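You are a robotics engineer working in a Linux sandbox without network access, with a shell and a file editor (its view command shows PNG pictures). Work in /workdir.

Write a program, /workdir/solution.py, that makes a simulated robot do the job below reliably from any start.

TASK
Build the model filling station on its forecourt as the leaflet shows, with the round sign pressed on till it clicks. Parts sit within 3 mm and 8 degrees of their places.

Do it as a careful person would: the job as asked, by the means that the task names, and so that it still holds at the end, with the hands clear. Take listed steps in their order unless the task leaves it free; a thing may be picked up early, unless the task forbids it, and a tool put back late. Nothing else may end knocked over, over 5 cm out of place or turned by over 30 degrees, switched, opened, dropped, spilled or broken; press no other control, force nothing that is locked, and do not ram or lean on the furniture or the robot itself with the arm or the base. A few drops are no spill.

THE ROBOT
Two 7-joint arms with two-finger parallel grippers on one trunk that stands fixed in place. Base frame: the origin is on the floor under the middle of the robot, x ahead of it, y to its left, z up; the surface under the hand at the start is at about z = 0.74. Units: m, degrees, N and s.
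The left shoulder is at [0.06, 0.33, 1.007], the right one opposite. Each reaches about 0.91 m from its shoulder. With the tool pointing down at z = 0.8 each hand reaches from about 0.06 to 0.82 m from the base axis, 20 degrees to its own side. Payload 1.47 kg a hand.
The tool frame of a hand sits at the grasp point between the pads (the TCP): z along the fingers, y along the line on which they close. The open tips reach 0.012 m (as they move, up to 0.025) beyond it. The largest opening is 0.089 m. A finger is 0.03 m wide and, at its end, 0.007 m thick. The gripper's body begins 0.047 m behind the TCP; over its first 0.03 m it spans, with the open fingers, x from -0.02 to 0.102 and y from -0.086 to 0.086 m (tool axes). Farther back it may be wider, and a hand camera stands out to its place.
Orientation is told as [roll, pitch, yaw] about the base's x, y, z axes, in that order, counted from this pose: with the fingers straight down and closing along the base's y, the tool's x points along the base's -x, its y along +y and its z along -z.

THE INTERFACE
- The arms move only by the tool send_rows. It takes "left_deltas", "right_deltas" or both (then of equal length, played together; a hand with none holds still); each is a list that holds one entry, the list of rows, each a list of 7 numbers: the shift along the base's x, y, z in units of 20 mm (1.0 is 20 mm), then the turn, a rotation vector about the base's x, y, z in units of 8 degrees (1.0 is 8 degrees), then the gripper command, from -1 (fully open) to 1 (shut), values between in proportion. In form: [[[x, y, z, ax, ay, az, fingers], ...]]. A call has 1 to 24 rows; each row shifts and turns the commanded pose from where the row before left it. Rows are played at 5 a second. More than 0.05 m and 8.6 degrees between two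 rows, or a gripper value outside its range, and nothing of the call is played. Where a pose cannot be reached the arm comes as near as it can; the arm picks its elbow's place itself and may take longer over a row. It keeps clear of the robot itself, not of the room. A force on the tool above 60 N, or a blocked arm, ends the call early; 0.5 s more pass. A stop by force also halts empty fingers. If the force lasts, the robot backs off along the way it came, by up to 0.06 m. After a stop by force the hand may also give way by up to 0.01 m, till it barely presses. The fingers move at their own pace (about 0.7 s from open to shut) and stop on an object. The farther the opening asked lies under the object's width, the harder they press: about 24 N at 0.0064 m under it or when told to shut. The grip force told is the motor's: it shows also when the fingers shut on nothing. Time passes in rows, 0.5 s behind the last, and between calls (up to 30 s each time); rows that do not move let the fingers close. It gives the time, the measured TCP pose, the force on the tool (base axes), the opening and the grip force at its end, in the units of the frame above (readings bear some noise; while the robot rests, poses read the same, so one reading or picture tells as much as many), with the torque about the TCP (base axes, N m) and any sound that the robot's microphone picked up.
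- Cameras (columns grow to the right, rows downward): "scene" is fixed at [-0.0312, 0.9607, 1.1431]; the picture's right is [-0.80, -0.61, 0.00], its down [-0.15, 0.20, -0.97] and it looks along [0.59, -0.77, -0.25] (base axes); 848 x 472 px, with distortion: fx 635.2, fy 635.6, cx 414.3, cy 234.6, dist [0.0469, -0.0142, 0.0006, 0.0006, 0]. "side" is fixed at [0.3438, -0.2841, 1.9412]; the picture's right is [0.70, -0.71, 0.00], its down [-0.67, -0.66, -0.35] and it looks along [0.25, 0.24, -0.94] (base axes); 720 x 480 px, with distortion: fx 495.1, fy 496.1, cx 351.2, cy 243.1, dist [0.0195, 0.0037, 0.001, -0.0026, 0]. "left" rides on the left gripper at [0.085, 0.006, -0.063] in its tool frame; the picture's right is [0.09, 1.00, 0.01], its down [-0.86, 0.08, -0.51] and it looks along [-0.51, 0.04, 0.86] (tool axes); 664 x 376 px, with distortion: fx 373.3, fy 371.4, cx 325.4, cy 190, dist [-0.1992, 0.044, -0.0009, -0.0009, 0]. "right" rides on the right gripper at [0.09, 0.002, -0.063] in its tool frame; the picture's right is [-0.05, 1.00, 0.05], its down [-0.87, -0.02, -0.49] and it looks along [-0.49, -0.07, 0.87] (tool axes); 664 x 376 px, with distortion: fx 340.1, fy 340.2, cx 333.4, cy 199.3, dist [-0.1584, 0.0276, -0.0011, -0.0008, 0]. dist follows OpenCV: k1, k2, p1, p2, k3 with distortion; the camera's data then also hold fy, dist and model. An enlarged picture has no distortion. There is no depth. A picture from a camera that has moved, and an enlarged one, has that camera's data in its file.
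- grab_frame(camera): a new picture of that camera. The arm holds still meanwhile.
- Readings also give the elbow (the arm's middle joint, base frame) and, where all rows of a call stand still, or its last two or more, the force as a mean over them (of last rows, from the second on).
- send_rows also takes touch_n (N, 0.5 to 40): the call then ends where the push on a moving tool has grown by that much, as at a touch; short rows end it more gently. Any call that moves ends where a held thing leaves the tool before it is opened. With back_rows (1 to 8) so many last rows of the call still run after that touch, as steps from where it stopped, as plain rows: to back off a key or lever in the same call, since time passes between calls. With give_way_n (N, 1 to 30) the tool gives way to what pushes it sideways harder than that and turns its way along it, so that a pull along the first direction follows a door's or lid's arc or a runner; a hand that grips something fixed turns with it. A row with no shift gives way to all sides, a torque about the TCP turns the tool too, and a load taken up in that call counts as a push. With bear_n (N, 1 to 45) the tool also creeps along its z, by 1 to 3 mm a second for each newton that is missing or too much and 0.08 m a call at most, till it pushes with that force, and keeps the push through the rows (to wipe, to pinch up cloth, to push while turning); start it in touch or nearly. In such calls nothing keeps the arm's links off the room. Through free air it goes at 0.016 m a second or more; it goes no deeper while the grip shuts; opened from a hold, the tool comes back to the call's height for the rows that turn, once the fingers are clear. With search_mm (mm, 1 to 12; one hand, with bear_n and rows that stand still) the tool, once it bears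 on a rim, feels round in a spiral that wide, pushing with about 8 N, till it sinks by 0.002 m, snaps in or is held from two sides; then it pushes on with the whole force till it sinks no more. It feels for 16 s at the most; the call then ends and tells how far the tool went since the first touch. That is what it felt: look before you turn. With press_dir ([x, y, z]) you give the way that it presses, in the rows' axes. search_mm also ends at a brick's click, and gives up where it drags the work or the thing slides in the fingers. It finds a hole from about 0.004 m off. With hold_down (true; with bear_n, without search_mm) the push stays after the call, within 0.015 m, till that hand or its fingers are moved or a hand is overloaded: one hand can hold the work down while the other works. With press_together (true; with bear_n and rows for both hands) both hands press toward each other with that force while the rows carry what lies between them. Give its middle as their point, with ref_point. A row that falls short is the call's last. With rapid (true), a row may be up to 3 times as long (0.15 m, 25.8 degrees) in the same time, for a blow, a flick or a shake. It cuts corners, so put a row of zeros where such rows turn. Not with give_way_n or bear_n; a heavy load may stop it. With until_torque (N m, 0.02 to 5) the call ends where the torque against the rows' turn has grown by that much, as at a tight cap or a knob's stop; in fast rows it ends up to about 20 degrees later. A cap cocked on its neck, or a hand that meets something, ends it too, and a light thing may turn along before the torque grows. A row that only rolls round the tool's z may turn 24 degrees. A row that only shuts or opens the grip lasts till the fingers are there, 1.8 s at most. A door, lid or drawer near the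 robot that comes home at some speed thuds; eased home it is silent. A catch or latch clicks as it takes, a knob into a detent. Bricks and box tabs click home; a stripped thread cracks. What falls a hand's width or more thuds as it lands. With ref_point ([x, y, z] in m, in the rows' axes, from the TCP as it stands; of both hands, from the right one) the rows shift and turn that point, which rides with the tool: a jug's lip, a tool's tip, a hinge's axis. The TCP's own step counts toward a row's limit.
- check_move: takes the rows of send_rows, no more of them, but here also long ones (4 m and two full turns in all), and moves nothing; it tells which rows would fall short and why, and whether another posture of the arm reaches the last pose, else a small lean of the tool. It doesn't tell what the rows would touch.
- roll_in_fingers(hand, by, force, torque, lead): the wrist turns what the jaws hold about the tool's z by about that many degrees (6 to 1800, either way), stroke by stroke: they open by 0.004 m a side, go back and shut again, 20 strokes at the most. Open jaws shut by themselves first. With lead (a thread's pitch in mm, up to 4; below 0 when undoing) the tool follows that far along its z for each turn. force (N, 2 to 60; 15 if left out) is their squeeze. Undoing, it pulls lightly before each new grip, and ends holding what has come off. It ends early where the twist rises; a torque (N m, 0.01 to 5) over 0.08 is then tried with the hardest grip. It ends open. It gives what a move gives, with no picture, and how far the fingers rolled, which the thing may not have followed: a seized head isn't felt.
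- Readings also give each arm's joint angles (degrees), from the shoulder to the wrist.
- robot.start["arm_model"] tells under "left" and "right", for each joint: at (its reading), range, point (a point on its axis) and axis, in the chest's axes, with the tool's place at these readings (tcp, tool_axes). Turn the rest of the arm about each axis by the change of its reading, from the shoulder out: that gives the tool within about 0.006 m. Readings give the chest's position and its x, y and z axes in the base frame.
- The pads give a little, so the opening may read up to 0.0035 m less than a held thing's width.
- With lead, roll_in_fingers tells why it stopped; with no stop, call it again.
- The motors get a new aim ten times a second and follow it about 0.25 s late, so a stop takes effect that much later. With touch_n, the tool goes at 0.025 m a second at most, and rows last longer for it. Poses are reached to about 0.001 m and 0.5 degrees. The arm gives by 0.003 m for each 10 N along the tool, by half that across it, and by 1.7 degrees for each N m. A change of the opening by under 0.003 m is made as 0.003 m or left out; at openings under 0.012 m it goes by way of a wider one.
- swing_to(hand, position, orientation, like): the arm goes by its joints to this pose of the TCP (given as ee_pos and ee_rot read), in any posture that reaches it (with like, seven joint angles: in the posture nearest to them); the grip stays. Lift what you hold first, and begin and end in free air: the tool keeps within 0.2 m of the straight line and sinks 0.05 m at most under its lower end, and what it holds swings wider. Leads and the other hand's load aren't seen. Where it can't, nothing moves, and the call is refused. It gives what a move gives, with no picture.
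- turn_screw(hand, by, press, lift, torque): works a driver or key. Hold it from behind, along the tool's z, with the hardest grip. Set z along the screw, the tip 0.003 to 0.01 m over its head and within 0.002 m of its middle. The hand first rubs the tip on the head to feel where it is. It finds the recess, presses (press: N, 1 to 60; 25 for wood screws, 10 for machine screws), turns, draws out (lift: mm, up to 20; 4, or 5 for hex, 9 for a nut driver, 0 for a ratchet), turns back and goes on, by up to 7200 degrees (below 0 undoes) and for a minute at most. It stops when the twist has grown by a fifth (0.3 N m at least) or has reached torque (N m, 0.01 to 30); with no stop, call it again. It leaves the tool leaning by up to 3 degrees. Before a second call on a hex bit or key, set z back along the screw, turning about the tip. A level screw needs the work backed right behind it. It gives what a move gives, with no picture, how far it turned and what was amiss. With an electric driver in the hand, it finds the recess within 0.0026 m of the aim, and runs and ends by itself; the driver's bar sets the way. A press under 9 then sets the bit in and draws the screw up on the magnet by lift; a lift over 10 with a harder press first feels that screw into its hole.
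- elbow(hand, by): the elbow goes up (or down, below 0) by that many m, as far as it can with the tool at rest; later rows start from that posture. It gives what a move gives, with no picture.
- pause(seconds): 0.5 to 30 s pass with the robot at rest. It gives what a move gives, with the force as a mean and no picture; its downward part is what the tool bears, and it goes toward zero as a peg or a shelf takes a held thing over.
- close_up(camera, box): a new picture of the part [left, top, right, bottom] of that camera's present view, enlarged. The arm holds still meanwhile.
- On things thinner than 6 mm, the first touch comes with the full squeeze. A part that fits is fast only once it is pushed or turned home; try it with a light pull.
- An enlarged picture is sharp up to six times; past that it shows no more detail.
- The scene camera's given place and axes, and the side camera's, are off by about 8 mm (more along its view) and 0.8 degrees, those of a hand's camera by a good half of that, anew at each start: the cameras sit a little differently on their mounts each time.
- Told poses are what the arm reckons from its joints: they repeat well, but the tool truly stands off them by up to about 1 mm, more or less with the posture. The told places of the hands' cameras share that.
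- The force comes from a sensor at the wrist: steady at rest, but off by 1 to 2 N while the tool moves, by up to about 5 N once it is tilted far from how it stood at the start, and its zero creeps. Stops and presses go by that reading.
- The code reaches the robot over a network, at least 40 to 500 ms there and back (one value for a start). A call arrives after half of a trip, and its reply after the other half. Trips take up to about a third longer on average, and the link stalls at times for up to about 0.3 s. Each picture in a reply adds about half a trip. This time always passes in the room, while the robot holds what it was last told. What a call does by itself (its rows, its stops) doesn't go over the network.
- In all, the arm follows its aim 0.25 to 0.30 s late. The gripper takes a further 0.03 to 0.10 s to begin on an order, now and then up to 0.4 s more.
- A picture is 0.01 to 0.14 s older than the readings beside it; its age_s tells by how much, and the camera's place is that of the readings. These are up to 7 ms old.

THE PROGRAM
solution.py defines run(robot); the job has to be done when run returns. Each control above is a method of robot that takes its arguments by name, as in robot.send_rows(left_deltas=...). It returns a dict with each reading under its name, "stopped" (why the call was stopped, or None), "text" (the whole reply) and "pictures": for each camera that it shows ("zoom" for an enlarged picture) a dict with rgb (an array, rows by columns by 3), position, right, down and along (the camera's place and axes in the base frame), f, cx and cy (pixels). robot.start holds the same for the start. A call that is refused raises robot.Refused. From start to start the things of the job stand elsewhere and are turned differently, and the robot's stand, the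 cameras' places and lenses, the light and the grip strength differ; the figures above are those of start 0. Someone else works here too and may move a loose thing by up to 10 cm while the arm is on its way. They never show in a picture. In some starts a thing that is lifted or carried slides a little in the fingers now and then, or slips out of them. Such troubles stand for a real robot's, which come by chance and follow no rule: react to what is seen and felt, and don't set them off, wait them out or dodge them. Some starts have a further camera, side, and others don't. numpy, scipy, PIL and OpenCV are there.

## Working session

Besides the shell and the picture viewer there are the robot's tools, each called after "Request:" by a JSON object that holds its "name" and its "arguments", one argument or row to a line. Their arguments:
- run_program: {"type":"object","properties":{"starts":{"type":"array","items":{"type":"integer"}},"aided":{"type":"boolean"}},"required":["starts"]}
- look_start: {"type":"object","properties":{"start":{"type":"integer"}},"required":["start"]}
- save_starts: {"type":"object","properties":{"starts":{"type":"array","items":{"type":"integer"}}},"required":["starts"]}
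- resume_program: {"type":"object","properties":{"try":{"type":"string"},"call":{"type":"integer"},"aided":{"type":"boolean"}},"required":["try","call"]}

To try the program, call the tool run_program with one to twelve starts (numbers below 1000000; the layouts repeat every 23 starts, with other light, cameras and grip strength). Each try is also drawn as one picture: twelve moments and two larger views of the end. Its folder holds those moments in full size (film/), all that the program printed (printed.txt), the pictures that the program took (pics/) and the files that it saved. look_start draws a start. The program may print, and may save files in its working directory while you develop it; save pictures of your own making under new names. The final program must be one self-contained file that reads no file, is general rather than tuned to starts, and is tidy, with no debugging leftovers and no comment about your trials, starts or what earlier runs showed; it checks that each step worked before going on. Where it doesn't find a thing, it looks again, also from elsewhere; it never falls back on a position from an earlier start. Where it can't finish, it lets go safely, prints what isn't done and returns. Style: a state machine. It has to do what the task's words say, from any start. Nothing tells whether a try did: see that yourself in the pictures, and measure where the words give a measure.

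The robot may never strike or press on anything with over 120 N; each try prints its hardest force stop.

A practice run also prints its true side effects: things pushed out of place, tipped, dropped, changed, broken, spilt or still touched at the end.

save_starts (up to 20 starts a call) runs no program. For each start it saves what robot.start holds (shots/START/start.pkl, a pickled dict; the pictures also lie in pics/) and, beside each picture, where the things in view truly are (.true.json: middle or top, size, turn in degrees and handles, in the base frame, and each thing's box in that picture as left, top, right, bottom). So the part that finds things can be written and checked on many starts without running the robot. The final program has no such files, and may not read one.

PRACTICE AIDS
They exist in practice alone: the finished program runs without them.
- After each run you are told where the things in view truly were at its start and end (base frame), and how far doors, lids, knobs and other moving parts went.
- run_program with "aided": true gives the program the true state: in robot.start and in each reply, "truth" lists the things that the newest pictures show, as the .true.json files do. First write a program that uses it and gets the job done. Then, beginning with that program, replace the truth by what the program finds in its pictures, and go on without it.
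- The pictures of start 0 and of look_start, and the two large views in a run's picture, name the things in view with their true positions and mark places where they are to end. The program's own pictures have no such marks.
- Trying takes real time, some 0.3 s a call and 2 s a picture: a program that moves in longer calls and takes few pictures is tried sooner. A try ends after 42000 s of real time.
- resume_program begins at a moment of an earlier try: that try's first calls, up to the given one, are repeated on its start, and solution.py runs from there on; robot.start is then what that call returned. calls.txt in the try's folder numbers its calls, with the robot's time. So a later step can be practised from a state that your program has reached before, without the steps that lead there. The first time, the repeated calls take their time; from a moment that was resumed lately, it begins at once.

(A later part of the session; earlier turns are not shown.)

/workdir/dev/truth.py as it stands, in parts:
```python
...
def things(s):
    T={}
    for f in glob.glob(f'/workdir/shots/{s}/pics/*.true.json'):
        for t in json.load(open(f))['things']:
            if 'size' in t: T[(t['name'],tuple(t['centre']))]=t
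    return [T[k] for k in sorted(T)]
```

```bash
cd /workdir && ls && cat dev/pb.py
```

```text
dev
pics
runs
shots
solution.py
start0
tmp
import numpy as np, pickle, time, cv2
from scipy.spatial.transform import Rotation as Rot
R0=np.diag([-1.,1,-1])
def rpy2R(a): return Rot.from_euler('xyz',a,degrees=True).as_matrix()@R0
def R2rpy(R): return Rot.from_matrix(R@R0).as_euler('xyz',degrees=True)
def Rz(a): return Rot.from_euler('z',a,degrees=True).as_matrix()
def skew(a): return np.array([[0,-a[2],a[1]],[a[2],0,-a[0]],[-a[1],a[0],0]])
class Kin:
    def __init__(s,m,chest):
        s.at=np.radians(m['at']); s.rng=np.radians(m['range']); s.pt=np.array(m['point'])+chest
        s.ax=np.array(m['axis']); s.ax/=np.linalg.norm(s.ax,axis=1)[:,None]
        s.tcp=np.array(m['tcp'])+chest; s.R=Rot.from_matrix(np.array(m['tool_axes']).T).as_matrix()
    def fk(s,q):
        n=len(q); R=np.tile(np.eye(3),(n,1,1)); t=np.zeros((n,3)); P=[];A=[]
        for i in range(7):
            P.append(R@s.pt[i]+t); A.append(R@s.ax[i]); K=skew(s.ax[i]); a=(q[:,i]-s.at[i])[:,None,None]
            R=R@(np.eye(3)+np.sin(a)*K+(1-np.cos(a))*(K@K)); t=P[-1]-R@s.pt[i]
        return R@s.tcp+t,R@s.R,np.stack(P,1),np.stack(A,1)
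    def ik(s,p,R,q0,it=80):
        q=np.array(q0,float)
        for k in range(it):
            pp,RR,P,A=s.fk(q)
            e=np.c_[p-pp,0.3*Rot.from_matrix(R@RR.transpose(0,2,1)).as_rotvec()]
            J=np.concatenate([np.cross(A,pp[:,None]-P),0.3*A],2); J[:,2]=0
            dq=(J@np.linalg.solve(J.transpose(0,2,1)@J+1e-4*np.eye(6),e[...,None]))[...,0]
            dq*=np.minimum(1,0.3/np.maximum(np.abs(dq).max(1,keepdims=True),1e-9))
            q=q+dq; q[:,6]=(q[:,6]+np.pi)%(2*np.pi)-np.pi; q[:,:6]=np.clip(q[:,:6],s.rng[:6,0]+.03,s.rng[:6,1]-.03)
        return q,np.linalg.norm(e,axis=1)
class B:
    def __init__(s,robot):
        s.r=robot; s.last=robot.start; s.g={'left':-1,'right':-1}; s.shots=[]
        st=robot.start if 'arm_model' in robot.start else pickle.load(open('/workdir/shots/0/start.pkl','rb'))
        s.K={h:Kin(st['arm_model'][h],np.array(st['chest position'])) for h in s.g}
        s.cam={h:st['pictures'][h] for h in st['pictures']}
        s.ct={}
        for h in s.g:
            c=s.cam[h]; p=np.array(st[h+'_ee_pos']); R=rpy2R(st[h+'_ee_rot'])
            s.ct[h]=(R.T@(c['position']-p),R.T@np.array([c['right'],c['down'],c['along']]).T)
    def pose(s,h): return np.array(s.last[h+'_ee_pos']), rpy2R(s.last[h+'_ee_rot'])
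    def log(s,tag,h,p=None):
        L=s.last
        print(tag,h,'' if p is None else np.round(p,4),'->',L[h+'_ee_pos'],L[h+'_ee_rot'],L['stopped'],'F',L[h+'_force'],'w',L[h+'_grip_width'],L[h+'_finger_force'],'q',np.round(L[h+'_joint angles']).astype(int),'t',L['time_s'],[l for l in L['text'].split('\n') if not l.startswith(('left_','right_','chest','time_s','left joints','right joints'))])
    def move(s,h,p,R=None,g=None,step=0.045,ang=8,**kw):
        p0,Ra=s.pose(h)
        if R is None: R=Ra
        d=np.array(p)-p0; rv=Rot.from_matrix(R@Ra.T).as_rotvec(degrees=True)
        n=int(max(1,np.ceil(np.linalg.norm(d)/step),np.ceil(np.linalg.norm(rv)/ang)))
        if g is not None: s.g[h]=g
        rows=[list(d/n/0.02)+list(rv/n/8)+[s.g[h]] for _ in range(n)]
        for i in range(0,len(rows),24):
            s.last=s.r.send_rows(**{h+'_deltas':[rows[i:i+24]]},**kw); s.log('move',h,p)
    def rel(s,h,d,n=1,**kw):
        s.last=s.r.send_rows(**{h+'_deltas':[[list(np.array(d)/n/0.02)+[0,0,0,s.g[h]]]*n]},**kw); s.log('rel',h,d)
    def grip(s,h,w):
        s.g[h]=float(np.clip(1-2*w/0.089,-1,1)); s.rel(h,[0,0,0])
    def swing(s,h,p,R):
        sg=1 if h=='right' else -1
        az=np.arctan2(p[1]+sg*0.33,p[0]-0.06)
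        q,e=s.K[h].ik(np.array(p)[None],R[None],np.array([[sg*az,.2,0,1.4,0,1.2,0]]))
        q0=np.radians(s.last[h+'_joint angles']); n=int(np.abs(q[0]-q0)[:6].max()/1.0)+1
        for k in range(1,n):
            qq=q0+(q[0]-q0)*k/n; pp,RR=s.K[h].fk(qq[None])[:2]
            try: s.last=s.r.swing_to(hand=h,position=[float(v) for v in pp[0]],orientation=[float(v) for v in R2rpy(RR[0])],like=[float(v) for v in np.degrees(qq)])
            except s.r.Refused as ex: print('via refused',np.round(np.degrees(qq)),ex)
        try:
            s.last=s.r.swing_to(hand=h,position=[float(v) for v in p],orientation=[float(v) for v in R2rpy(R)],like=[float(v) for v in np.degrees(q[0])])
            print(np.round(np.degrees(q[0])).astype(int),round(e[0],4),end=' '); s.log('swing',h,p); return True
        except s.r.Refused as ex: print('refused',np.round(np.degrees(q[0])),e,ex); return False
    def look(s,h,P,dist,az,el,roll=0):
        """camera sits at azimuth az / elevation el from P; roll 0: camera is on the upper side of the tool"""
        a,e=np.radians([az,el]); along=-np.array([np.cos(e)*np.cos(a),np.cos(e)*np.sin(a),np.sin(e)])
        right=np.array([-np.sin(a),np.cos(a),0]); down=np.cross(along,right)
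        Rc=np.array([right,down,along]).T@Rz(roll); R=Rc@s.ct[h][1].T
        return s.swing(h,np.array(P)-dist*along-R@s.ct[h][0],R)
    def shot(s,h,box=None,tag=''):
        r=s.r.grab_frame(camera=h) if box is None else s.r.close_up(camera=h,box=[int(v) for v in box])
        p=r['pictures'][h if box is None else 'zoom']
        s.shots.append(dict(p,tag=tag,truth=r.get('truth'),hand=h,box=box,read={k:v for k,v in s.last.items() if k not in('pictures','text','truth','arm_model')})); return p
    def zoom(s,h,P,size,tag=''):
        c=s.cam[h]
        if h in s.g:
            p,R=s.pose(h); pos=p+R@s.ct[h][0]; Rc=(R@s.ct[h][1]).T
        else: pos=c['position']; Rc=np.array([c['right'],c['down'],c['along']])
        q=Rc@(np.array(P)-pos)
        K=np.array([[c['f'],0,c['cx']],[0,c['fy'],c['cy']],[0,0,1]])
        uv=cv2.projectPoints(q.reshape(1,3),np.zeros(3),np.zeros(3),K,np.array(c['dist'],float))[0].ravel()
        H,W=c['rgb'].shape[:2]
        hh=min(H/2,size/2*c['f']/q[2]); ww=hh*W/H
        uv=np.clip(uv,[ww,hh],[W-ww,H-hh])
        return s.shot(h,[uv[0]-ww,uv[1]-hh,uv[0]+ww,uv[1]+hh],tag)
    def save(s): pickle.dump(s.shots,open('shots.pkl','wb'))
def T(robot,name,k=0): return [t for t in robot.start['truth'] if t['name']==name][k]
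```

```bash
cd /workdir && cat dev/fitlib.py && cat dev/truth.py dev/mont.py dev/show.py && ls dev runs
```

```text
"""Offline measuring tools (development only)."""
import numpy as np, cv2, pickle
from scipy.spatial.transform import Rotation as Rot
from scipy.optimize import least_squares
def pose(p=(0,0,0),R=None):
    T=np.eye(4); T[:3,3]=p
    if R is not None: T[:3,:3]=R
    return T
def twist(v): return pose(v[:3],Rot.from_rotvec(v[3:6]).as_matrix())
def Rz(a): return Rot.from_euler('z',a,degrees=True).as_matrix()
def app(T,P): return P@T[:3,:3].T+T[:3,3]
class V:
    def __init__(s,d):
        s.d=d; s.rgb=d['rgb']; s.img=cv2.GaussianBlur(d['rgb'].astype('f4'),(0,0),0.8)
        s.T=pose(d['position'],Rot.from_matrix(np.array([d['right'],d['down'],d['along']]).T).as_matrix())
        s.f=d['f']; s.c=np.array([d['cx'],d['cy']]); s.H,s.W=s.rgb.shape[:2]
    def proj(s,Q): return Q[...,:2]/Q[...,2:]*s.f+s.c
def match(v,Q,Dq,rng_m,minrng=2.5,thr=4):
    """Q: samples in camera frame, Dq directions. returns idx, normal, offset, strength"""
    uv=v.proj(Q); t=v.proj(Q+Dq*1e-3)-uv; L=np.linalg.norm(t,axis=1); t/=L[:,None]+1e-9
    n=np.c_[-t[:,1],t[:,0]]
    r=np.maximum(minrng,rng_m*v.f/np.abs(Q[:,2])); ok=(Q[:,2]>0.03)&(uv[:,0]>4)&(uv[:,0]<v.W-5)&(uv[:,1]>4)&(uv[:,1]<v.H-5)
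    idx=np.where(ok)[0]
    if not len(idx): return idx,n[idx],np.zeros(0),np.zeros(0)
    uv,t,n,r=uv[idx],t[idx],n[idx],r[idx]
    R=int(np.ceil(r.max()))+2; o=np.arange(-R,R+.1,.5); prof=0
    for k in(-2,0,2):
        p=(uv[:,None]+n[:,None]*o[None,:,None]+t[:,None]*k).astype('f4')
        prof=prof+cv2.remap(v.img,p[...,0],p[...,1],cv2.INTER_LINEAR,borderMode=cv2.BORDER_REPLICATE)/3
    g=np.linalg.norm(prof[:,2:]-prof[:,:-2],axis=2); o=o[1:-1]
    pk=(g[:,1:-1]>=g[:,2:])&(g[:,1:-1]>g[:,:-2])&(np.abs(o[1:-1])<r[:,None])
    sc=pk*np.sqrt(g[:,1:-1])*np.exp(-.5*(o[1:-1]/r[:,None])**2*2)
    j=sc.argmax(1)+1; a=np.arange(len(j)); gm=g[a,j]
    off=o[j]+.25*(g[a,j-1]-g[a,j+1])/np.minimum(g[a,j-1]-2*gm+g[a,j+1],-1e-6)
    k=(sc.max(1)>0)&(gm>thr)
    return idx[k],n[k],((uv*n).sum(1)+off)[k],gm[k]
def rect(cx,cy,hx,hy,z,n=None,sp=0.002):
    """samples of a level rectangle; n fixes the counts"""
    P=[];D=[]
    nx,ny=n
    for s in(-1,1):
        t=np.linspace(-1,1,nx+2)[1:-1]; P.append(np.c_[cx+hx*t,cy+s*hy+0*t,z+0*t]); D.append(np.tile([1.,0,0],(nx,1)))
        t=np.linspace(-1,1,ny+2)[1:-1]; P.append(np.c_[cx+s*hx+0*t,cy+hy*t,z+0*t]); D.append(np.tile([0,1.,0],(ny,1)))
    return np.vstack(P),np.vstack(D)
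def draw(v,Qs,scale=1,col=(0,255,0)):
    im=cv2.resize(v.rgb[...,::-1],None,fx=scale,fy=scale).copy()
    for u in v.proj(Qs):
        if abs(u).max()<1e4: cv2.circle(im,(int(((u[0]+.5)*scale-.5)*16),int(((u[1]+.5)*scale-.5)*16)),12,col,-1,cv2.LINE_AA,4)
    return im
E3=np.eye(3)
def seg(a,b,n1,n2,n):
    t=np.linspace(0,1,n+2)[1:-1,None]; a=np.array(a,float); b=np.array(b,float); d=(b-a)/np.linalg.norm(b-a)
    return np.hstack([a+(b-a)*t,np.tile(np.r_[d,n1,n2],(n,1))])
def box(c,h,n=12,skip_bottom=False):
    o=[];c=np.array(c,float)
    for i in range(3):
        j,k=(i+1)%3,(i+2)%3
        for s in(-1,1):
            for t in(-1,1):
                m=c+s*h[j]*E3[j]+t*h[k]*E3[k]
                if skip_bottom and i!=2 and m[2]<c[2]: continue
                o.append(seg(m-h[i]*E3[i],m+h[i]*E3[i],s*E3[j],t*E3[k],n))
    return np.vstack(o)
def band(hx,hy,z,n=10):
    return np.vstack([seg([-hx,s*hy,z],[hx,s*hy,z],s*E3[1],s*E3[1],n) for s in(-1,1)]+[seg([s*hx,-hy,z],[s*hx,hy,z],s*E3[0],s*E3[0],n) for s in(-1,1)])
def decal(x0,x1,z0,z1,y,n=8):
    N=np.sign(y)*E3[1]; p=[[x0,y,z0],[x1,y,z0],[x1,y,z1],[x0,y,z1]]
    return np.vstack([seg(p[i],p[(i+1)%4],N,N,n) for i in range(4)])
def ring(cz,r,y,rim=True,n=48):
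    a=np.arange(n)*2*np.pi/n; rad=np.c_[np.cos(a),0*a,np.sin(a)]; N=np.tile(np.sign(y)*E3[1],(n,1))
    return np.hstack([rad*r+[0,y,cz],np.c_[-np.sin(a),0*a,np.cos(a)],N,rad if rim else N])
def visible(M,T):
    eye=np.linalg.inv(T)[:3,3]; d=eye-M[:,:3]; d/=np.linalg.norm(d,axis=1)[:,None]
    return np.maximum((d*M[:,6:9]).sum(1),(d*M[:,9:12]).sum(1))>0.12
def measure(views,fn,d0,T0,free,rngs=(.003,.002,.001,.0006,.0005),dof=(0,1,5),fixed=()):
    """fn(d)->edge table in mm. views have .C camera pose."""
    d=np.array(d0,float); x=np.zeros(6); dof=list(dof); fr=[i for i in range(len(d)) if i not in fixed]
    def mod(d): M=fn(d).copy(); M[:,:3]/=1000; return M
    def Tp(x): return pose(x[:3]+T0[:3,3],Rot.from_rotvec(x[3:]).as_matrix()@T0[:3,:3])
    for it,rng in enumerate(rngs):
        M=mod(d); Ms=[]
        for v in views:
            T=np.linalg.inv(v.C)@Tp(x); k=np.where(visible(M,T))[0]
            m=match(v,app(T,M[k,:3]),M[k,3:6]@T[:3,:3].T,rng); Ms.append((k[m[0]],)+tuple(m[1:]))
        dims=free and it>0
        def res(y):
            xx=x.copy(); xx[dof]=y[:len(dof)]; dd=d.copy()
            if dims: dd[fr]=y[len(dof):]*1000
            P=mod(dd)[:,:3]; o=[]
            for v,m in zip(views,Ms):
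                Q=app(np.linalg.inv(v.C)@Tp(xx),P[m[0]]); o.append(((v.proj(Q)*m[1]).sum(1)-m[2])*Q[:,2]/v.f*1000)
            return np.r_[np.concatenate(o),(dd-d0)*0.1]
        s=least_squares(res,np.r_[x[dof],d[fr]/1000 if dims else []],loss='cauchy',f_scale=rng*300,x_scale=1e-3,max_nfev=15)
        x[dof]=s.x[:len(dof)]
        if dims: d[fr]=s.x[len(dof):]*1000
    T=Tp(x); print('  pose',np.round(T[:3,3],4),np.round(Rot.from_matrix(T[:3,:3]).as_euler('xyz',degrees=True),2),'dims',np.round(d,2),'res',np.median(abs(s.fun)).round(3))
    M=mod(d); ims=[]
    for v in views:
        Tc=np.linalg.inv(v.C)@T; ims.append(draw(v,app(Tc,M[visible(M,Tc),:3])))
    return T,d,ims
def rectify(v,T,o,ex,ey,w,h,k=6):
    X,Y=np.meshgrid(np.arange(w*k)/k,np.arange(h*k)[::-1]/k); P=(np.array(o)+X[...,None]*np.array(ex)+Y[...,None]*np.array(ey))/1000
    uv=v.proj(app(np.linalg.inv(v.C)@T,P)).astype('f4'); return cv2.remap(v.rgb[...,::-1].copy(),uv[...,0],uv[...,1],cv2.INTER_LINEAR)
FCR=[(0,0,150,95,0),(-68,57,75,31,.4),(82,58,55.3,26.3,0),(82,58,46.7,17.7,0),(-100,-12,6.3,6.3,4),(20,-12,6.3,6.3,4),(-60,-12,10.3,7.3,4),(-20,-12,10.3,7.3,4),(118,-62,6.3,4.3,0)]
def calib(views,F):
    o=[rect(*(np.array(r)/1000),n=(max(4,int(r[2])),max(4,int(r[3])))) for r in FCR]; P=np.vstack([a for a,b in o]); D=np.vstack([b for a,b in o]); x=np.zeros(6)
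    for rng in(.008,.005,.003,.002,.001,.0007):
        Ms=[]
        for v in views:
            T=np.linalg.inv(v.T@twist(x))@F; Ms.append(match(v,app(T,P),D@T[:3,:3].T,rng))
        s=least_squares(lambda y:np.concatenate([(v.proj(app(np.linalg.inv(v.T@twist(y))@F,P[m[0]]))*m[1]).sum(1)-m[2] for v,m in zip(views,Ms)]),x,loss='cauchy',f_scale=max(.4,rng*600),x_scale=1e-3); x=s.x
    print('calib',np.round(x*1000,2),np.median(abs(s.fun))); return x
import json,glob,pickle,numpy as np
def things(s):
    T={}
    for f in glob.glob(f'/workdir/shots/{s}/pics/*.true.json'):
        for t in json.load(open(f))['things']:
            if 'size' in t: T[(t['name'],tuple(t['centre']))]=t
    return [T[k] for k in sorted(T)]
import sys,cv2,numpy as np,glob
def mont(files,cols,out,scale=1.0):
    ims=[cv2.imread(f) if isinstance(f,str) else f for f in files]
    H=max(i.shape[0] for i in ims); W=max(i.shape[1] for i in ims)
    ims=[cv2.copyMakeBorder(i,0,H-i.shape[0],0,W-i.shape[1],cv2.BORDER_CONSTANT) for i in ims]
    while len(ims)%cols: ims.append(ims[0]*0)
    m=np.vstack([np.hstack(ims[i:i+cols]) for i in range(0,len(ims),cols)])
    if scale!=1: m=cv2.resize(m,None,fx=scale,fy=scale,interpolation=cv2.INTER_AREA)
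    cv2.imwrite(out,m); return m.shape
if __name__=='__main__':
    print(mont(sys.argv[4:],int(sys.argv[1]),sys.argv[2],float(sys.argv[3])))
import sys,pickle; sys.path.insert(0,'/workdir/dev')
from mont import mont
import cv2
S=pickle.load(open(sys.argv[1]+'/shots.pkl','rb'))
if len(sys.argv)==2: print([(i,s['tag']) for i,s in enumerate(S)]); sys.exit()
sel=[]
for a in sys.argv[4:]:
    sel+=[int(a)] if a.isdigit() else [i for i,s in enumerate(S) if s['tag']==a]
ims=[]
for i in sel:
    im=S[i]['rgb'][...,::-1].copy(); cv2.putText(im,str(i),(5,22),0,.8,(0,255,255),2); ims.append(im)
print(mont(ims,int(sys.argv[2]),'/workdir/tmp/m.png',float(sys.argv[3])))
dev:
fitlib.py
mont.py
pb.py
probe_base.py
show.py
truth.py

runs:
003_start5
004_start0
005_start0
007_start0
008_start0
009_start0
010_start0
011_start0
012_start0
013_start0
014_start0
```

View /workdir/start0/pics/000_scene.png

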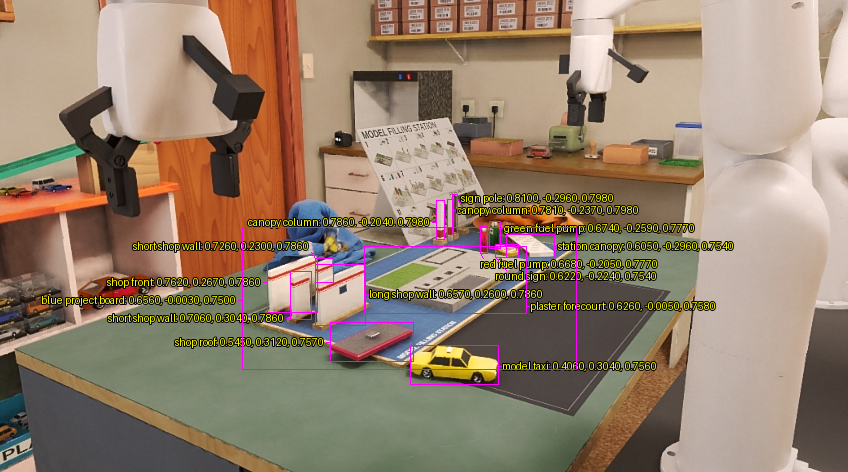

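```bash
cd /workdir && cat solution.py | sed -n 88,200p; python3 -c "
import sys; sys.path.insert(0,'dev')
from truth import things
for t in things(0): print(t)
"; cat runs/014_start0/printed.txt | cut -c1-330 | head -70
```

```text
        hh=min(H/2,size/2*c['f']/q[2]); ww=hh*W/H
        uv=np.clip(uv,[ww,hh],[W-ww,H-hh])
        return s.shot(h,[uv[0]-ww,uv[1]-hh,uv[0]+ww,uv[1]+hh],tag)
    def save(s): pickle.dump(s.shots,open('shots.pkl','wb'))
def T(robot,name,k=0): return [t for t in robot.start['truth'] if t['name']==name][k]
def run(robot):
    b=B(robot)
    try: go(b,robot)
    finally: b.save()
def tip(w): return 0.012+np.sqrt(.055**2-(w/2-.009)**2)-.042
F0=np.array([.626,-.00486,.76339]); FY=-85.88; ZB=F0[2]-.016
def raw(b,h,rows,**kw):
    b.last=b.r.send_rows(**{h+'_deltas':[[list(np.array(d)/0.02)+[0,0,0,b.g[h]] for d in rows]]},**kw)
def say(b,h,tag,goal):
    L=b.last; e=Rz(FY).T@(np.array(L[h+'_ee_pos'])-goal)*1000
    print(tag,np.round(e,1),L[h+'_ee_rot'],'F',L[h+'_force'],'w',L[h+'_grip_width'],'t',L['time_s'],L['stopped'],[l for l in L['text'].split('\n') if not l.startswith(('left_','right_','chest','time_s','left joints','right joints','stopped'))])
def trial(b,h,xy,yaw,w,ztip,sock,zrim,tyaw,tilt=0):
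    b.log=lambda *a:None
    Rg=Rot.from_euler('y',tilt,degrees=True).as_matrix()
    R=Rz(yaw)@Rg@R0; g=np.array([0,0,ztip])-(Rg@R0)[:,2]*tip(w)
    p=np.array([*xy,ZB])+Rz(yaw)@g
    b.swing(h,p+[0,0,.12],R); b.grip(h,w+.012); b.move(h,p+[0,0,.045],R); b.move(h,p,R,touch_n=5); b.grip(h,0)
    say(b,h,'gripped',p); pm,Rm=b.pose(h); g=Rz(yaw).T@(pm-[*xy,ZB]); g[1]=0
    b.move(h,p+[0,0,.12]); R=Rz(FY+tyaw)@Rg@R0
    goal=F0+Rz(FY)@[*sock,zrim]+Rz(FY+tyaw)@g
    b.swing(h,goal+[0,0,.1],R); b.move(h,goal+[0,0,.012],R)
    for off in((0,0),(.8,0),(0,.8),(-1.2,-1.2),(2,1)):
        o=Rz(FY)@[*off,0]/1000
        b.move(h,goal+o+[0,0,.002],R); say(b,h,f'-- above {off}',goal)
        raw(b,h,[[0,0,-.004]]*5,touch_n=3); say(b,h,'down',goal)
        if b.pose(h)[0][2]-goal[2]>-.002:
            raw(b,h,[[0,0,0]]*2,bear_n=8,search_mm=4,press_dir=[0,0,-1]); say(b,h,'search',goal)
        b.zoom(h,F0+Rz(FY)@[*sock,zrim+.01],.06,'in')
        if off!=(2,1): b.rel(h,[0,0,.025]); say(b,h,'up',goal)
    b.grip(h,w+.01); b.rel(h,[0,0,.15],5)
def go(b,robot):
    b.swing('right',[0.45,-0.25,1.05],rpy2R([0,0,180]))
    trial(b,'right',(.6684,-.2048),117.84,.014,.02,(-.06,-.012),.004,180)
    trial(b,'right',(.7857,-.2039),180.05,.012,.06,(-.1,-.012),.004,270,15)
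    b.swing('right',[0.4,-0.5,1.05],rpy2R([0,0,180]))
    b.swing('left',[0.45,0.3,1.05],rpy2R([0,0,180]))
    trial(b,'left',(.657,.2597),93.75,.008,.045,(.082,.036),0,180,15)
{'name': 'blue project board', 'centre': [0.656, -0.003, 0.75], 'size': [0.7, 0.32, 0.02], 'yaw': -86.0, 'tilt': 0, 'foot_top_z': [0.74, 0.76], 'box': [-28, 65, 95, 288]}
{'name': 'canopy column', 'centre': [0.781, -0.237, 0.798], 'size': [0.012, 0.012, 0.101], 'yaw': 16.0, 'tilt': 0, 'foot_top_z': [0.748, 0.849]}
{'name': 'canopy column', 'centre': [0.786, -0.204, 0.798], 'size': [0.012, 0.012, 0.101], 'yaw': 90.0, 'tilt': 0, 'foot_top_z': [0.748, 0.849]}
{'name': 'green fuel pump', 'centre': [0.674, -0.259, 0.777], 'size': [0.02, 0.014, 0.059], 'yaw': -28.0, 'tilt': 0, 'foot_top_z': [0.748, 0.806]}
{'name': 'long shop wall', 'centre': [0.657, 0.26, 0.786], 'size': [0.11, 0.008, 0.076], 'yaw': -86.0, 'tilt': 0, 'foot_top_z': [0.748, 0.824], 'box': [-31, 208, 47, 252]}
{'name': 'model taxi', 'centre': [0.406, 0.304, 0.756], 'size': [0.113, 0.042, 0.033], 'yaw': -155.0, 'tilt': 0, 'foot_top_z': [0.74, 0.773], 'box': [-27, -12, 34, 73]}
{'name': 'plaster forecourt', 'centre': [0.626, -0.005, 0.758], 'size': [0.3, 0.19, 0.02], 'yaw': -86.0, 'tilt': 0, 'foot_top_z': [0.748, 0.768]}
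{'name': 'red fuel pump', 'centre': [0.668, -0.205, 0.777], 'size': [0.02, 0.014, 0.059], 'yaw': 118.0, 'tilt': 0, 'foot_top_z': [0.748, 0.806]}
{'name': 'round sign', 'centre': [0.622, -0.224, 0.754], 'size': [0.044, 0.014, 0.053], 'yaw': -103.0, 'tilt': 93, 'foot_top_z': [0.746, 0.762]}
{'name': 'shop front', 'centre': [0.762, 0.267, 0.786], 'size': [0.11, 0.008, 0.076], 'yaw': 94.0, 'tilt': 0, 'foot_top_z': [0.748, 0.824], 'box': [-21, 264, 75, 314]}
{'name': 'shop roof', 'centre': [0.545, 0.312, 0.757], 'size': [0.118, 0.057, 0.019], 'yaw': 87.0, 'tilt': 0, 'foot_top_z': [0.748, 0.767], 'box': [-31, 104, 67, 168]}
{'name': 'short shop wall', 'centre': [0.706, 0.304, 0.786], 'size': [0.01, 0.035, 0.076], 'yaw': -176.0, 'tilt': 0, 'foot_top_z': [0.748, 0.824], 'box': [6, 240, 63, 285]}
{'name': 'short shop wall', 'centre': [0.726, 0.23, 0.786], 'size': [0.01, 0.035, 0.076], 'yaw': -177.0, 'tilt': 0, 'foot_top_z': [0.748, 0.824], 'box': [-30, 243, 28, 289]}
{'name': 'sign pole', 'centre': [0.81, -0.296, 0.798], 'size': [0.012, 0.008, 0.1], 'yaw': 96.0, 'tilt': 0, 'foot_top_z': [0.748, 0.848]}
{'name': 'station canopy', 'centre': [0.605, -0.296, 0.754], 'size': [0.156, 0.054, 0.012], 'yaw': 138.0, 'tilt': 0, 'foot_top_z': [0.748, 0.76]}
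[ 12 -16   0 120   0  76  12] 0.0 swing right [ 0.45 -0.25  1.05] -> [0.4499, -0.2501, 1.0499] [0.1, 0.0, 179.7] None F [-0.1, 0.0, 0.1] w 0.0889 0.1 q [ 12 -16   0 120   0  76  12] t 5.3 []
[12 32  0 82  0 66 74] 0.0 gripped [-0.4 -0.6 -0.3] [0.0, 0.1, 117.8] F [0.0, 0.0, -0.1] w 0.0144 t 15.5 None []
[ 35  45   0  61   0  74 121] 0.0 -- above (0, 0) [ 0.3 -1.3  1.3] [-0.2, 0.1, 94.2] F [-0.2, -0.2, -0.2] w 0.0144 t 22.8 None []
down [ 0.2 -0.7 -0.8] [-0.1, 0.1, 94.2] F [0.5, 0.5, -0.4] w 0.014 t 24.3 stopped in row 3 (right hand): the force on the tool changed by as much as was asked; the commanded pose now lies on the row's line, as far along as the tool got []
search [ 0.7  0.7 -7.8] [-0.7, -0.1, 92.9] F [2.4, 1.4, 7.1] w 0.014 t 42.5 None ['the right tool went since the first touch: [0.0011, -0.0005, 0.0]']
up [ 1.9 -2.8  9.8] [-0.3, 0.2, 93.9] F [0.3, -0.1, 0.1] w 0.014 t 44.7 None []
-- above (0.8, 0) [ 0.1 -0.6  2.3] [0.0, -0.2, 94.3] F [-0.1, 0.1, -0.4] w 0.014 t 45.9 None []
down [0.3 0.3 0. ] [0.1, -0.2, 94.3] F [0.1, -0.2, 0.2] w 0.014 t 47.5 stopped in row 3 (right hand): the force on the tool changed by as much as was asked; the commanded pose now lies on the row's line, as far along as the tool got []
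search [ 1.3 -4.  -7.9] [0.2, 0.2, 94.2] F [0.0, -0.5, 0.7] w 0.014 t 54.8 stopped in row 2 (right hand): it sank and bears again, or is held from two sides; the commanded pose is now the measured one ['the right tool went since the first touch: [-0.0054, -0.002, -0.008]']
up [ 0.9 -3.1 17.3] [0.1, 0.1, 94.2] F [0.2, 0.1, -0.1] w 0.014 t 57.0 None []
-- above (0, 0.8) [0.  0.8 2.4] [-0.1, -0.1, 94.2] F [0.0, 0.1, 0.2] w 0.014 t 58.2 None []
down [ 0.1  0.9 -0.3] [-0.1, 0.0, 94.2] F [-0.1, 0.3, -0.1] w 0.014 t 59.8 stopped in row 3 (right hand): the force on the tool changed by as much as was asked; the commanded pose now lies on the row's line, as far along as the tool got []
search [-1.4  2.6  0. ] [-0.4, -0.2, 93.1] F [-0.5, 1.0, 8.2] w 0.014 t 77.4 None ['the right tool went since the first touch: [0.0005, 0.0012, 0.0]']
up [ 0.4  1.1 18.2] [0.0, 0.1, 94.1] F [-0.4, 0.1, 0.2] w 0.014 t 79.5 None []
-- above (-1.2, -1.2) [-0.6 -1.1  3.3] [0.0, 0.0, 94.1] F [-0.7, -0.3, 0.0] w 0.014 t 80.8 None []
down [-1.3 -0.5 -0.1] [0.0, 0.1, 94.1] F [-0.3, 0.1, 0.4] w 0.014 t 82.4 stopped in row 3 (right hand): the force on the tool changed by as much as was asked; the commanded pose now lies on the row's line, as far along as the tool got []
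search [ 1.1 -6.2 -8.3] [-0.1, 0.0, 94.1] F [-0.1, -0.2, 0.9] w 0.014 t 93.9 stopped in row 2 (right hand): it sank and bears again, or is held from two sides; the commanded pose is now the measured one ['the right tool went since the first touch: [-0.0065, -0.0032, -0.0081]']
up [ 0.5 -5.7 17.4] [-0.2, 0.0, 94.1] F [0.1, 0.0, 0.1] w 0.014 t 96.0 None []
-- above (2, 1) [2.5 1.1 2.7] [-0.3, -0.1, 94.1] F [0.0, 0.0, 0.2] w 0.014 t 97.2 None []
down [ 2.3  1.1 -0.2] [-0.2, -0.1, 94.1] F [-0.1, 0.4, 0.3] w 0.014 t 98.8 stopped in row 3 (right hand): the force on the tool changed by as much as was asked; the commanded pose now lies on the row's line, as far along as the tool got []
search [ 1.6  3.3 -0.3] [-0.3, -0.1, 93.0] F [-1.3, 0.1, 8.4] w 0.014 t 116.4 None ['the right tool went since the first touch: [0.0012, 0.0006, 0.0]']
[11 44  0 60 -3 61 12] 0.0 gripped [-0.  -0.4 -0.9] [0.3, 15.0, 180.0] F [-0.2, 0.0, 0.1] w 0.0119 t 132.3 None []
[ 41  35   0  75 -10  59  41] 0.0 -- above (0, 0) [ 0.  -0.2  1.5] [0.0, 15.1, -175.9] F [-0.2, -0.1, 0.2] w 0.0119 t 138.5 None []
down [0.  0.2 0. ] [0.0, 15.1, -175.9] F [-0.4, 0.0, 0.4] w 0.0119 t 140.1 stopped in row 3 (right hand): the force on the tool changed by as much as was asked; the commanded pose now lies on the row's line, as far along as the tool got []
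search [-1.5  1.3 -0.2] [-0.6, 15.6, -177.1] F [0.1, -0.5, 7.5] w 0.0119 t 157.7 None ['the right tool went since the first touch: [0.0005, 0.0006, -0.0001]']
up [ 0.3 -0.6 17. ] [0.0, 14.7, -175.9] F [-0.3, -0.4, 0.1] w 0.0119 t 159.7 None []
-- above (0.8, 0) [0.5 0.9 3.2] [-0.4, 15.3, -176.1] F [-0.5, -0.1, -0.1] w 0.0119 t 160.9 None []
down [-0.   0.5  0.1] [-0.4, 15.3, -176.0] F [-0.1, 0.0, 0.2] w 0.0119 t 162.5 stopped in row 3 (right hand): the force on the tool changed by as much as was asked; the commanded pose now lies on the row's line, as far along as the tool got []
search [-0.6  1.8 -0.3] [-0.3, 15.6, -177.4] F [-0.6, -1.0, 8.2] w 0.0119 t 180.2 None ['the right tool went since the first touch: [0.0005, 0.0002, 0.0]']
up [ 0.3  0.2 17. ] [0.0, 15.2, -175.8] F [-0.1, 0.3, 0.0] w 0.0119 t 182.3 None []
-- above (0, 0.8) [-0.5  0.9  3.2] [-0.1, 15.3, -175.8] F [-0.6, -0.2, 0.0] w 0.0119 t 183.5 None []
down [-0.8  1.2  0. ] [-0.1, 15.2, -175.8] F [-0.3, -0.3, 0.7] w 0.0119 t 185.2 stopped in row 3 (right hand): the force on the tool changed by as much as was asked; the commanded pose now lies on the row's line, as far along as the tool got []
search [-1.9  2.3 -0.2] [-0.1, 15.3, -177.1] F [-1.7, -0.9, 8.2] w 0.0119 t 202.8 None ['the right tool went since the first touch: [0.0007, 0.0005, 0.0]']
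up [-0.9  0.4 17. ] [0.2, 14.9, -176.0] F [-0.5, 0.1, 0.3] w 0.0119 t 204.9 None []
-- above (-1.2, -1.2) [-1.1 -0.4  2.8] [-0.6, 15.1, -176.2] F [-0.3, -0.1, -0.1] w 0.0119 t 206.2 None []
down [-1.3 -0.2 -0.2] [-0.6, 15.1, -176.2] F [-0.2, 0.0, 0.7] w 0.0119 t 207.8 stopped in row 3 (right hand): the force on the tool changed by as much as was asked; the commanded pose now lies on the row's line, as far along as the tool got []
search [-1.7  0.8 -0.2] [-0.8, 15.5, -175.7] F [-0.9, 0.0, 7.5] w 0.0119 t 225.6 None ['the right tool went since the first touch: [0.0007, 0.0, 0.0]']
up [ 0.4 -0.6 17.2] [-0.3, 14.9, -176.0] F [-0.4, -0.1, 0.2] w 0.0119 t 227.7 None []
-- above (2, 1) [1.4 1.5 2.7] [0.1, 15.2, -175.9] F [0.1, 0.0, 0.2] w 0.0119 t 229.0 None []
down [ 1.1  1.7 -0.2] [0.1, 15.2, -175.9] F [-0.1, -0.3, 0.7] w 0.0119 t 230.6 stopped in row 3 (right hand): the force on the tool changed by as much as was asked; the commanded pose now lies on the row's line, as far along as the tool got []
search [ 0.2  2.7 -0.1] [-1.2, 15.3, -176.9] F [-2.2, 3.6, 7.8] w 0.0119 t 248.2 None ['the right tool went since the first touch: [0.0006, 0.0004, 0.0]']
[-27 -19   0 123   0  77 -27] 0.0 [  4 -17   0 121   0  76   4] 0.0 [  1  25   0  89  17  65 -92] 0.0 gripped [ 0.2  0.  -0. ] [0.3, 14.9, 93.8] F [0.2, -0.2, 0.2] w 0.0079 t 272.5 None []
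[ 30  54   0  44  13  73 -59] 0.0 -- above (0, 0) [0.4 0.  3.3] [0.1, 14.9, 93.7] F [0.0, 0.2, -1.0] w 0.0079 t 279.4 None []
down [ 0.8  0.7 -0.2] [0.1, 14.9, 93.7] F [-0.1, 0.0, 1.3] w 0.0079 t 281.0 stopped in row 3 (left hand): the force on the tool changed by as much as was asked; the commanded pose now lies on the row's line, as far along as the tool got []
search [ 0.3  2.3 -0.1] [-0.3, 15.1, 92.7] F [-0.8, 1.2, 7.3] w 0.0079 t 298.7 None ['the left tool went since the first touch: [0.0015, 0.0006, -0.0001]']
up [-0.5  1.4 18. ] [-0.2, 14.8, 93.8] F [-0.2, -0.2, -0.5] w 0.0079 t 300.8 None []
-- above (0.8, 0) [ 0.6 -0.1  2.5] [0.3, 15.0, 94.4] F [0.2, -0.3, -1.5] w 0.0079 t 302.9 None []
down [ 0.8  0.8 -0.1] [0.3, 15.1, 94.4] F [0.1, 0.0, 0.3] w 0.0079 t 304.4 stopped in row 3 (left hand): the force on the tool changed by as much as was asked; the commanded pose now lies on the row's line, as far along as the tool got []
search [ 1.2  2.3 -0.2] [-0.4, 15.4, 92.8] F [0.6, -1.3, 6.1] w 0.0079 t 322.1 None ['the left tool went since the first touch: [0.001, 0.0003, -0.0001]']
up [ 0.4  0.3 15.7] [0.2, 14.9, 94.0] F [-0.1, -0.5, -1.7] w 0.0079 t 324.0 None []
-- above (0, 0.8) [0.5 0.6 2.8] [0.1, 15.0, 94.5] F [-0.2, 0.2, -1.5] w 0.0079 t 325.4 None []
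down [0.5 1.7 0.1] [0.0, 15.2, 94.5] F [-0.2, -0.4, 0.5] w 0.0079 t 327.1 stopped in row 4 (left hand): the force on the tool changed by as much as was asked; the commanded pose now lies on the row's line, as far along as the tool got []
search [ 1.3  3.3 -0.3] [-0.2, 15.7, 94.1] F [0.9, -1.0, 6.5] w 0.0079 t 345.0 None ['the left tool went since the first touch: [0.0011, -0.0004, -0.0002]']
up [ 0.4  1.2 16.8] [-0.1, 15.1, 94.1] F [0.1, -0.2, -0.9] w 0.0079 t 347.8 None []
-- above (-1.2, -1.2) [-1.3 -1.1  2.4] [-0.1, 15.1, 94.1] F [0.0, -0.2, -1.0] w 0.0079 t 349.1 None []
down [-0.5 -1.   0.2] [-0.1, 15.3, 94.1] F [-0.2, -0.3, 0.5] w 0.0079 t 350.8 stopped in row 3 (left hand): the force on the tool changed by as much as was asked; the commanded pose now lies on the row's line, as far along as the tool got []
search [-0.6  1.7 -0.5] [-0.4, 15.8, 94.6] F [0.2, -0.2, 6.5] w 0.0079 t 368.6 None ['the left tool went since the first touch: [0.0013, -0.0003, 0.0]']
up [-1.5 -0.5 15.9] [0.2, 14.9, 94.3] F [-0.5, 0.2, -1.2] w 0.0079 t 370.7 None []
-- above (2, 1) [2.3 0.9 3.4] [0.1, 15.0, 94.3] F [0.2, 0.0, -1.1] w 0.0079 t 371.9 None []
down [2.9 1.6 0. ] [0.1, 15.2, 94.3] F [0.1, -0.5, 0.3] w 0.0079 t 373.5 stopped in row 3 (left hand): the force on the tool changed by as much as was asked; the commanded pose now lies on the row's line, as far along as the tool got []
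search [ 3.   3.1 -0.7] [-0.2, 15.9, 94.7] F [-0.6, -0.1, 7.7] w 0.0079 t 391.4 None ['the left tool went since the first touch: [0.0014, -0.0004, -0.0003]']
```

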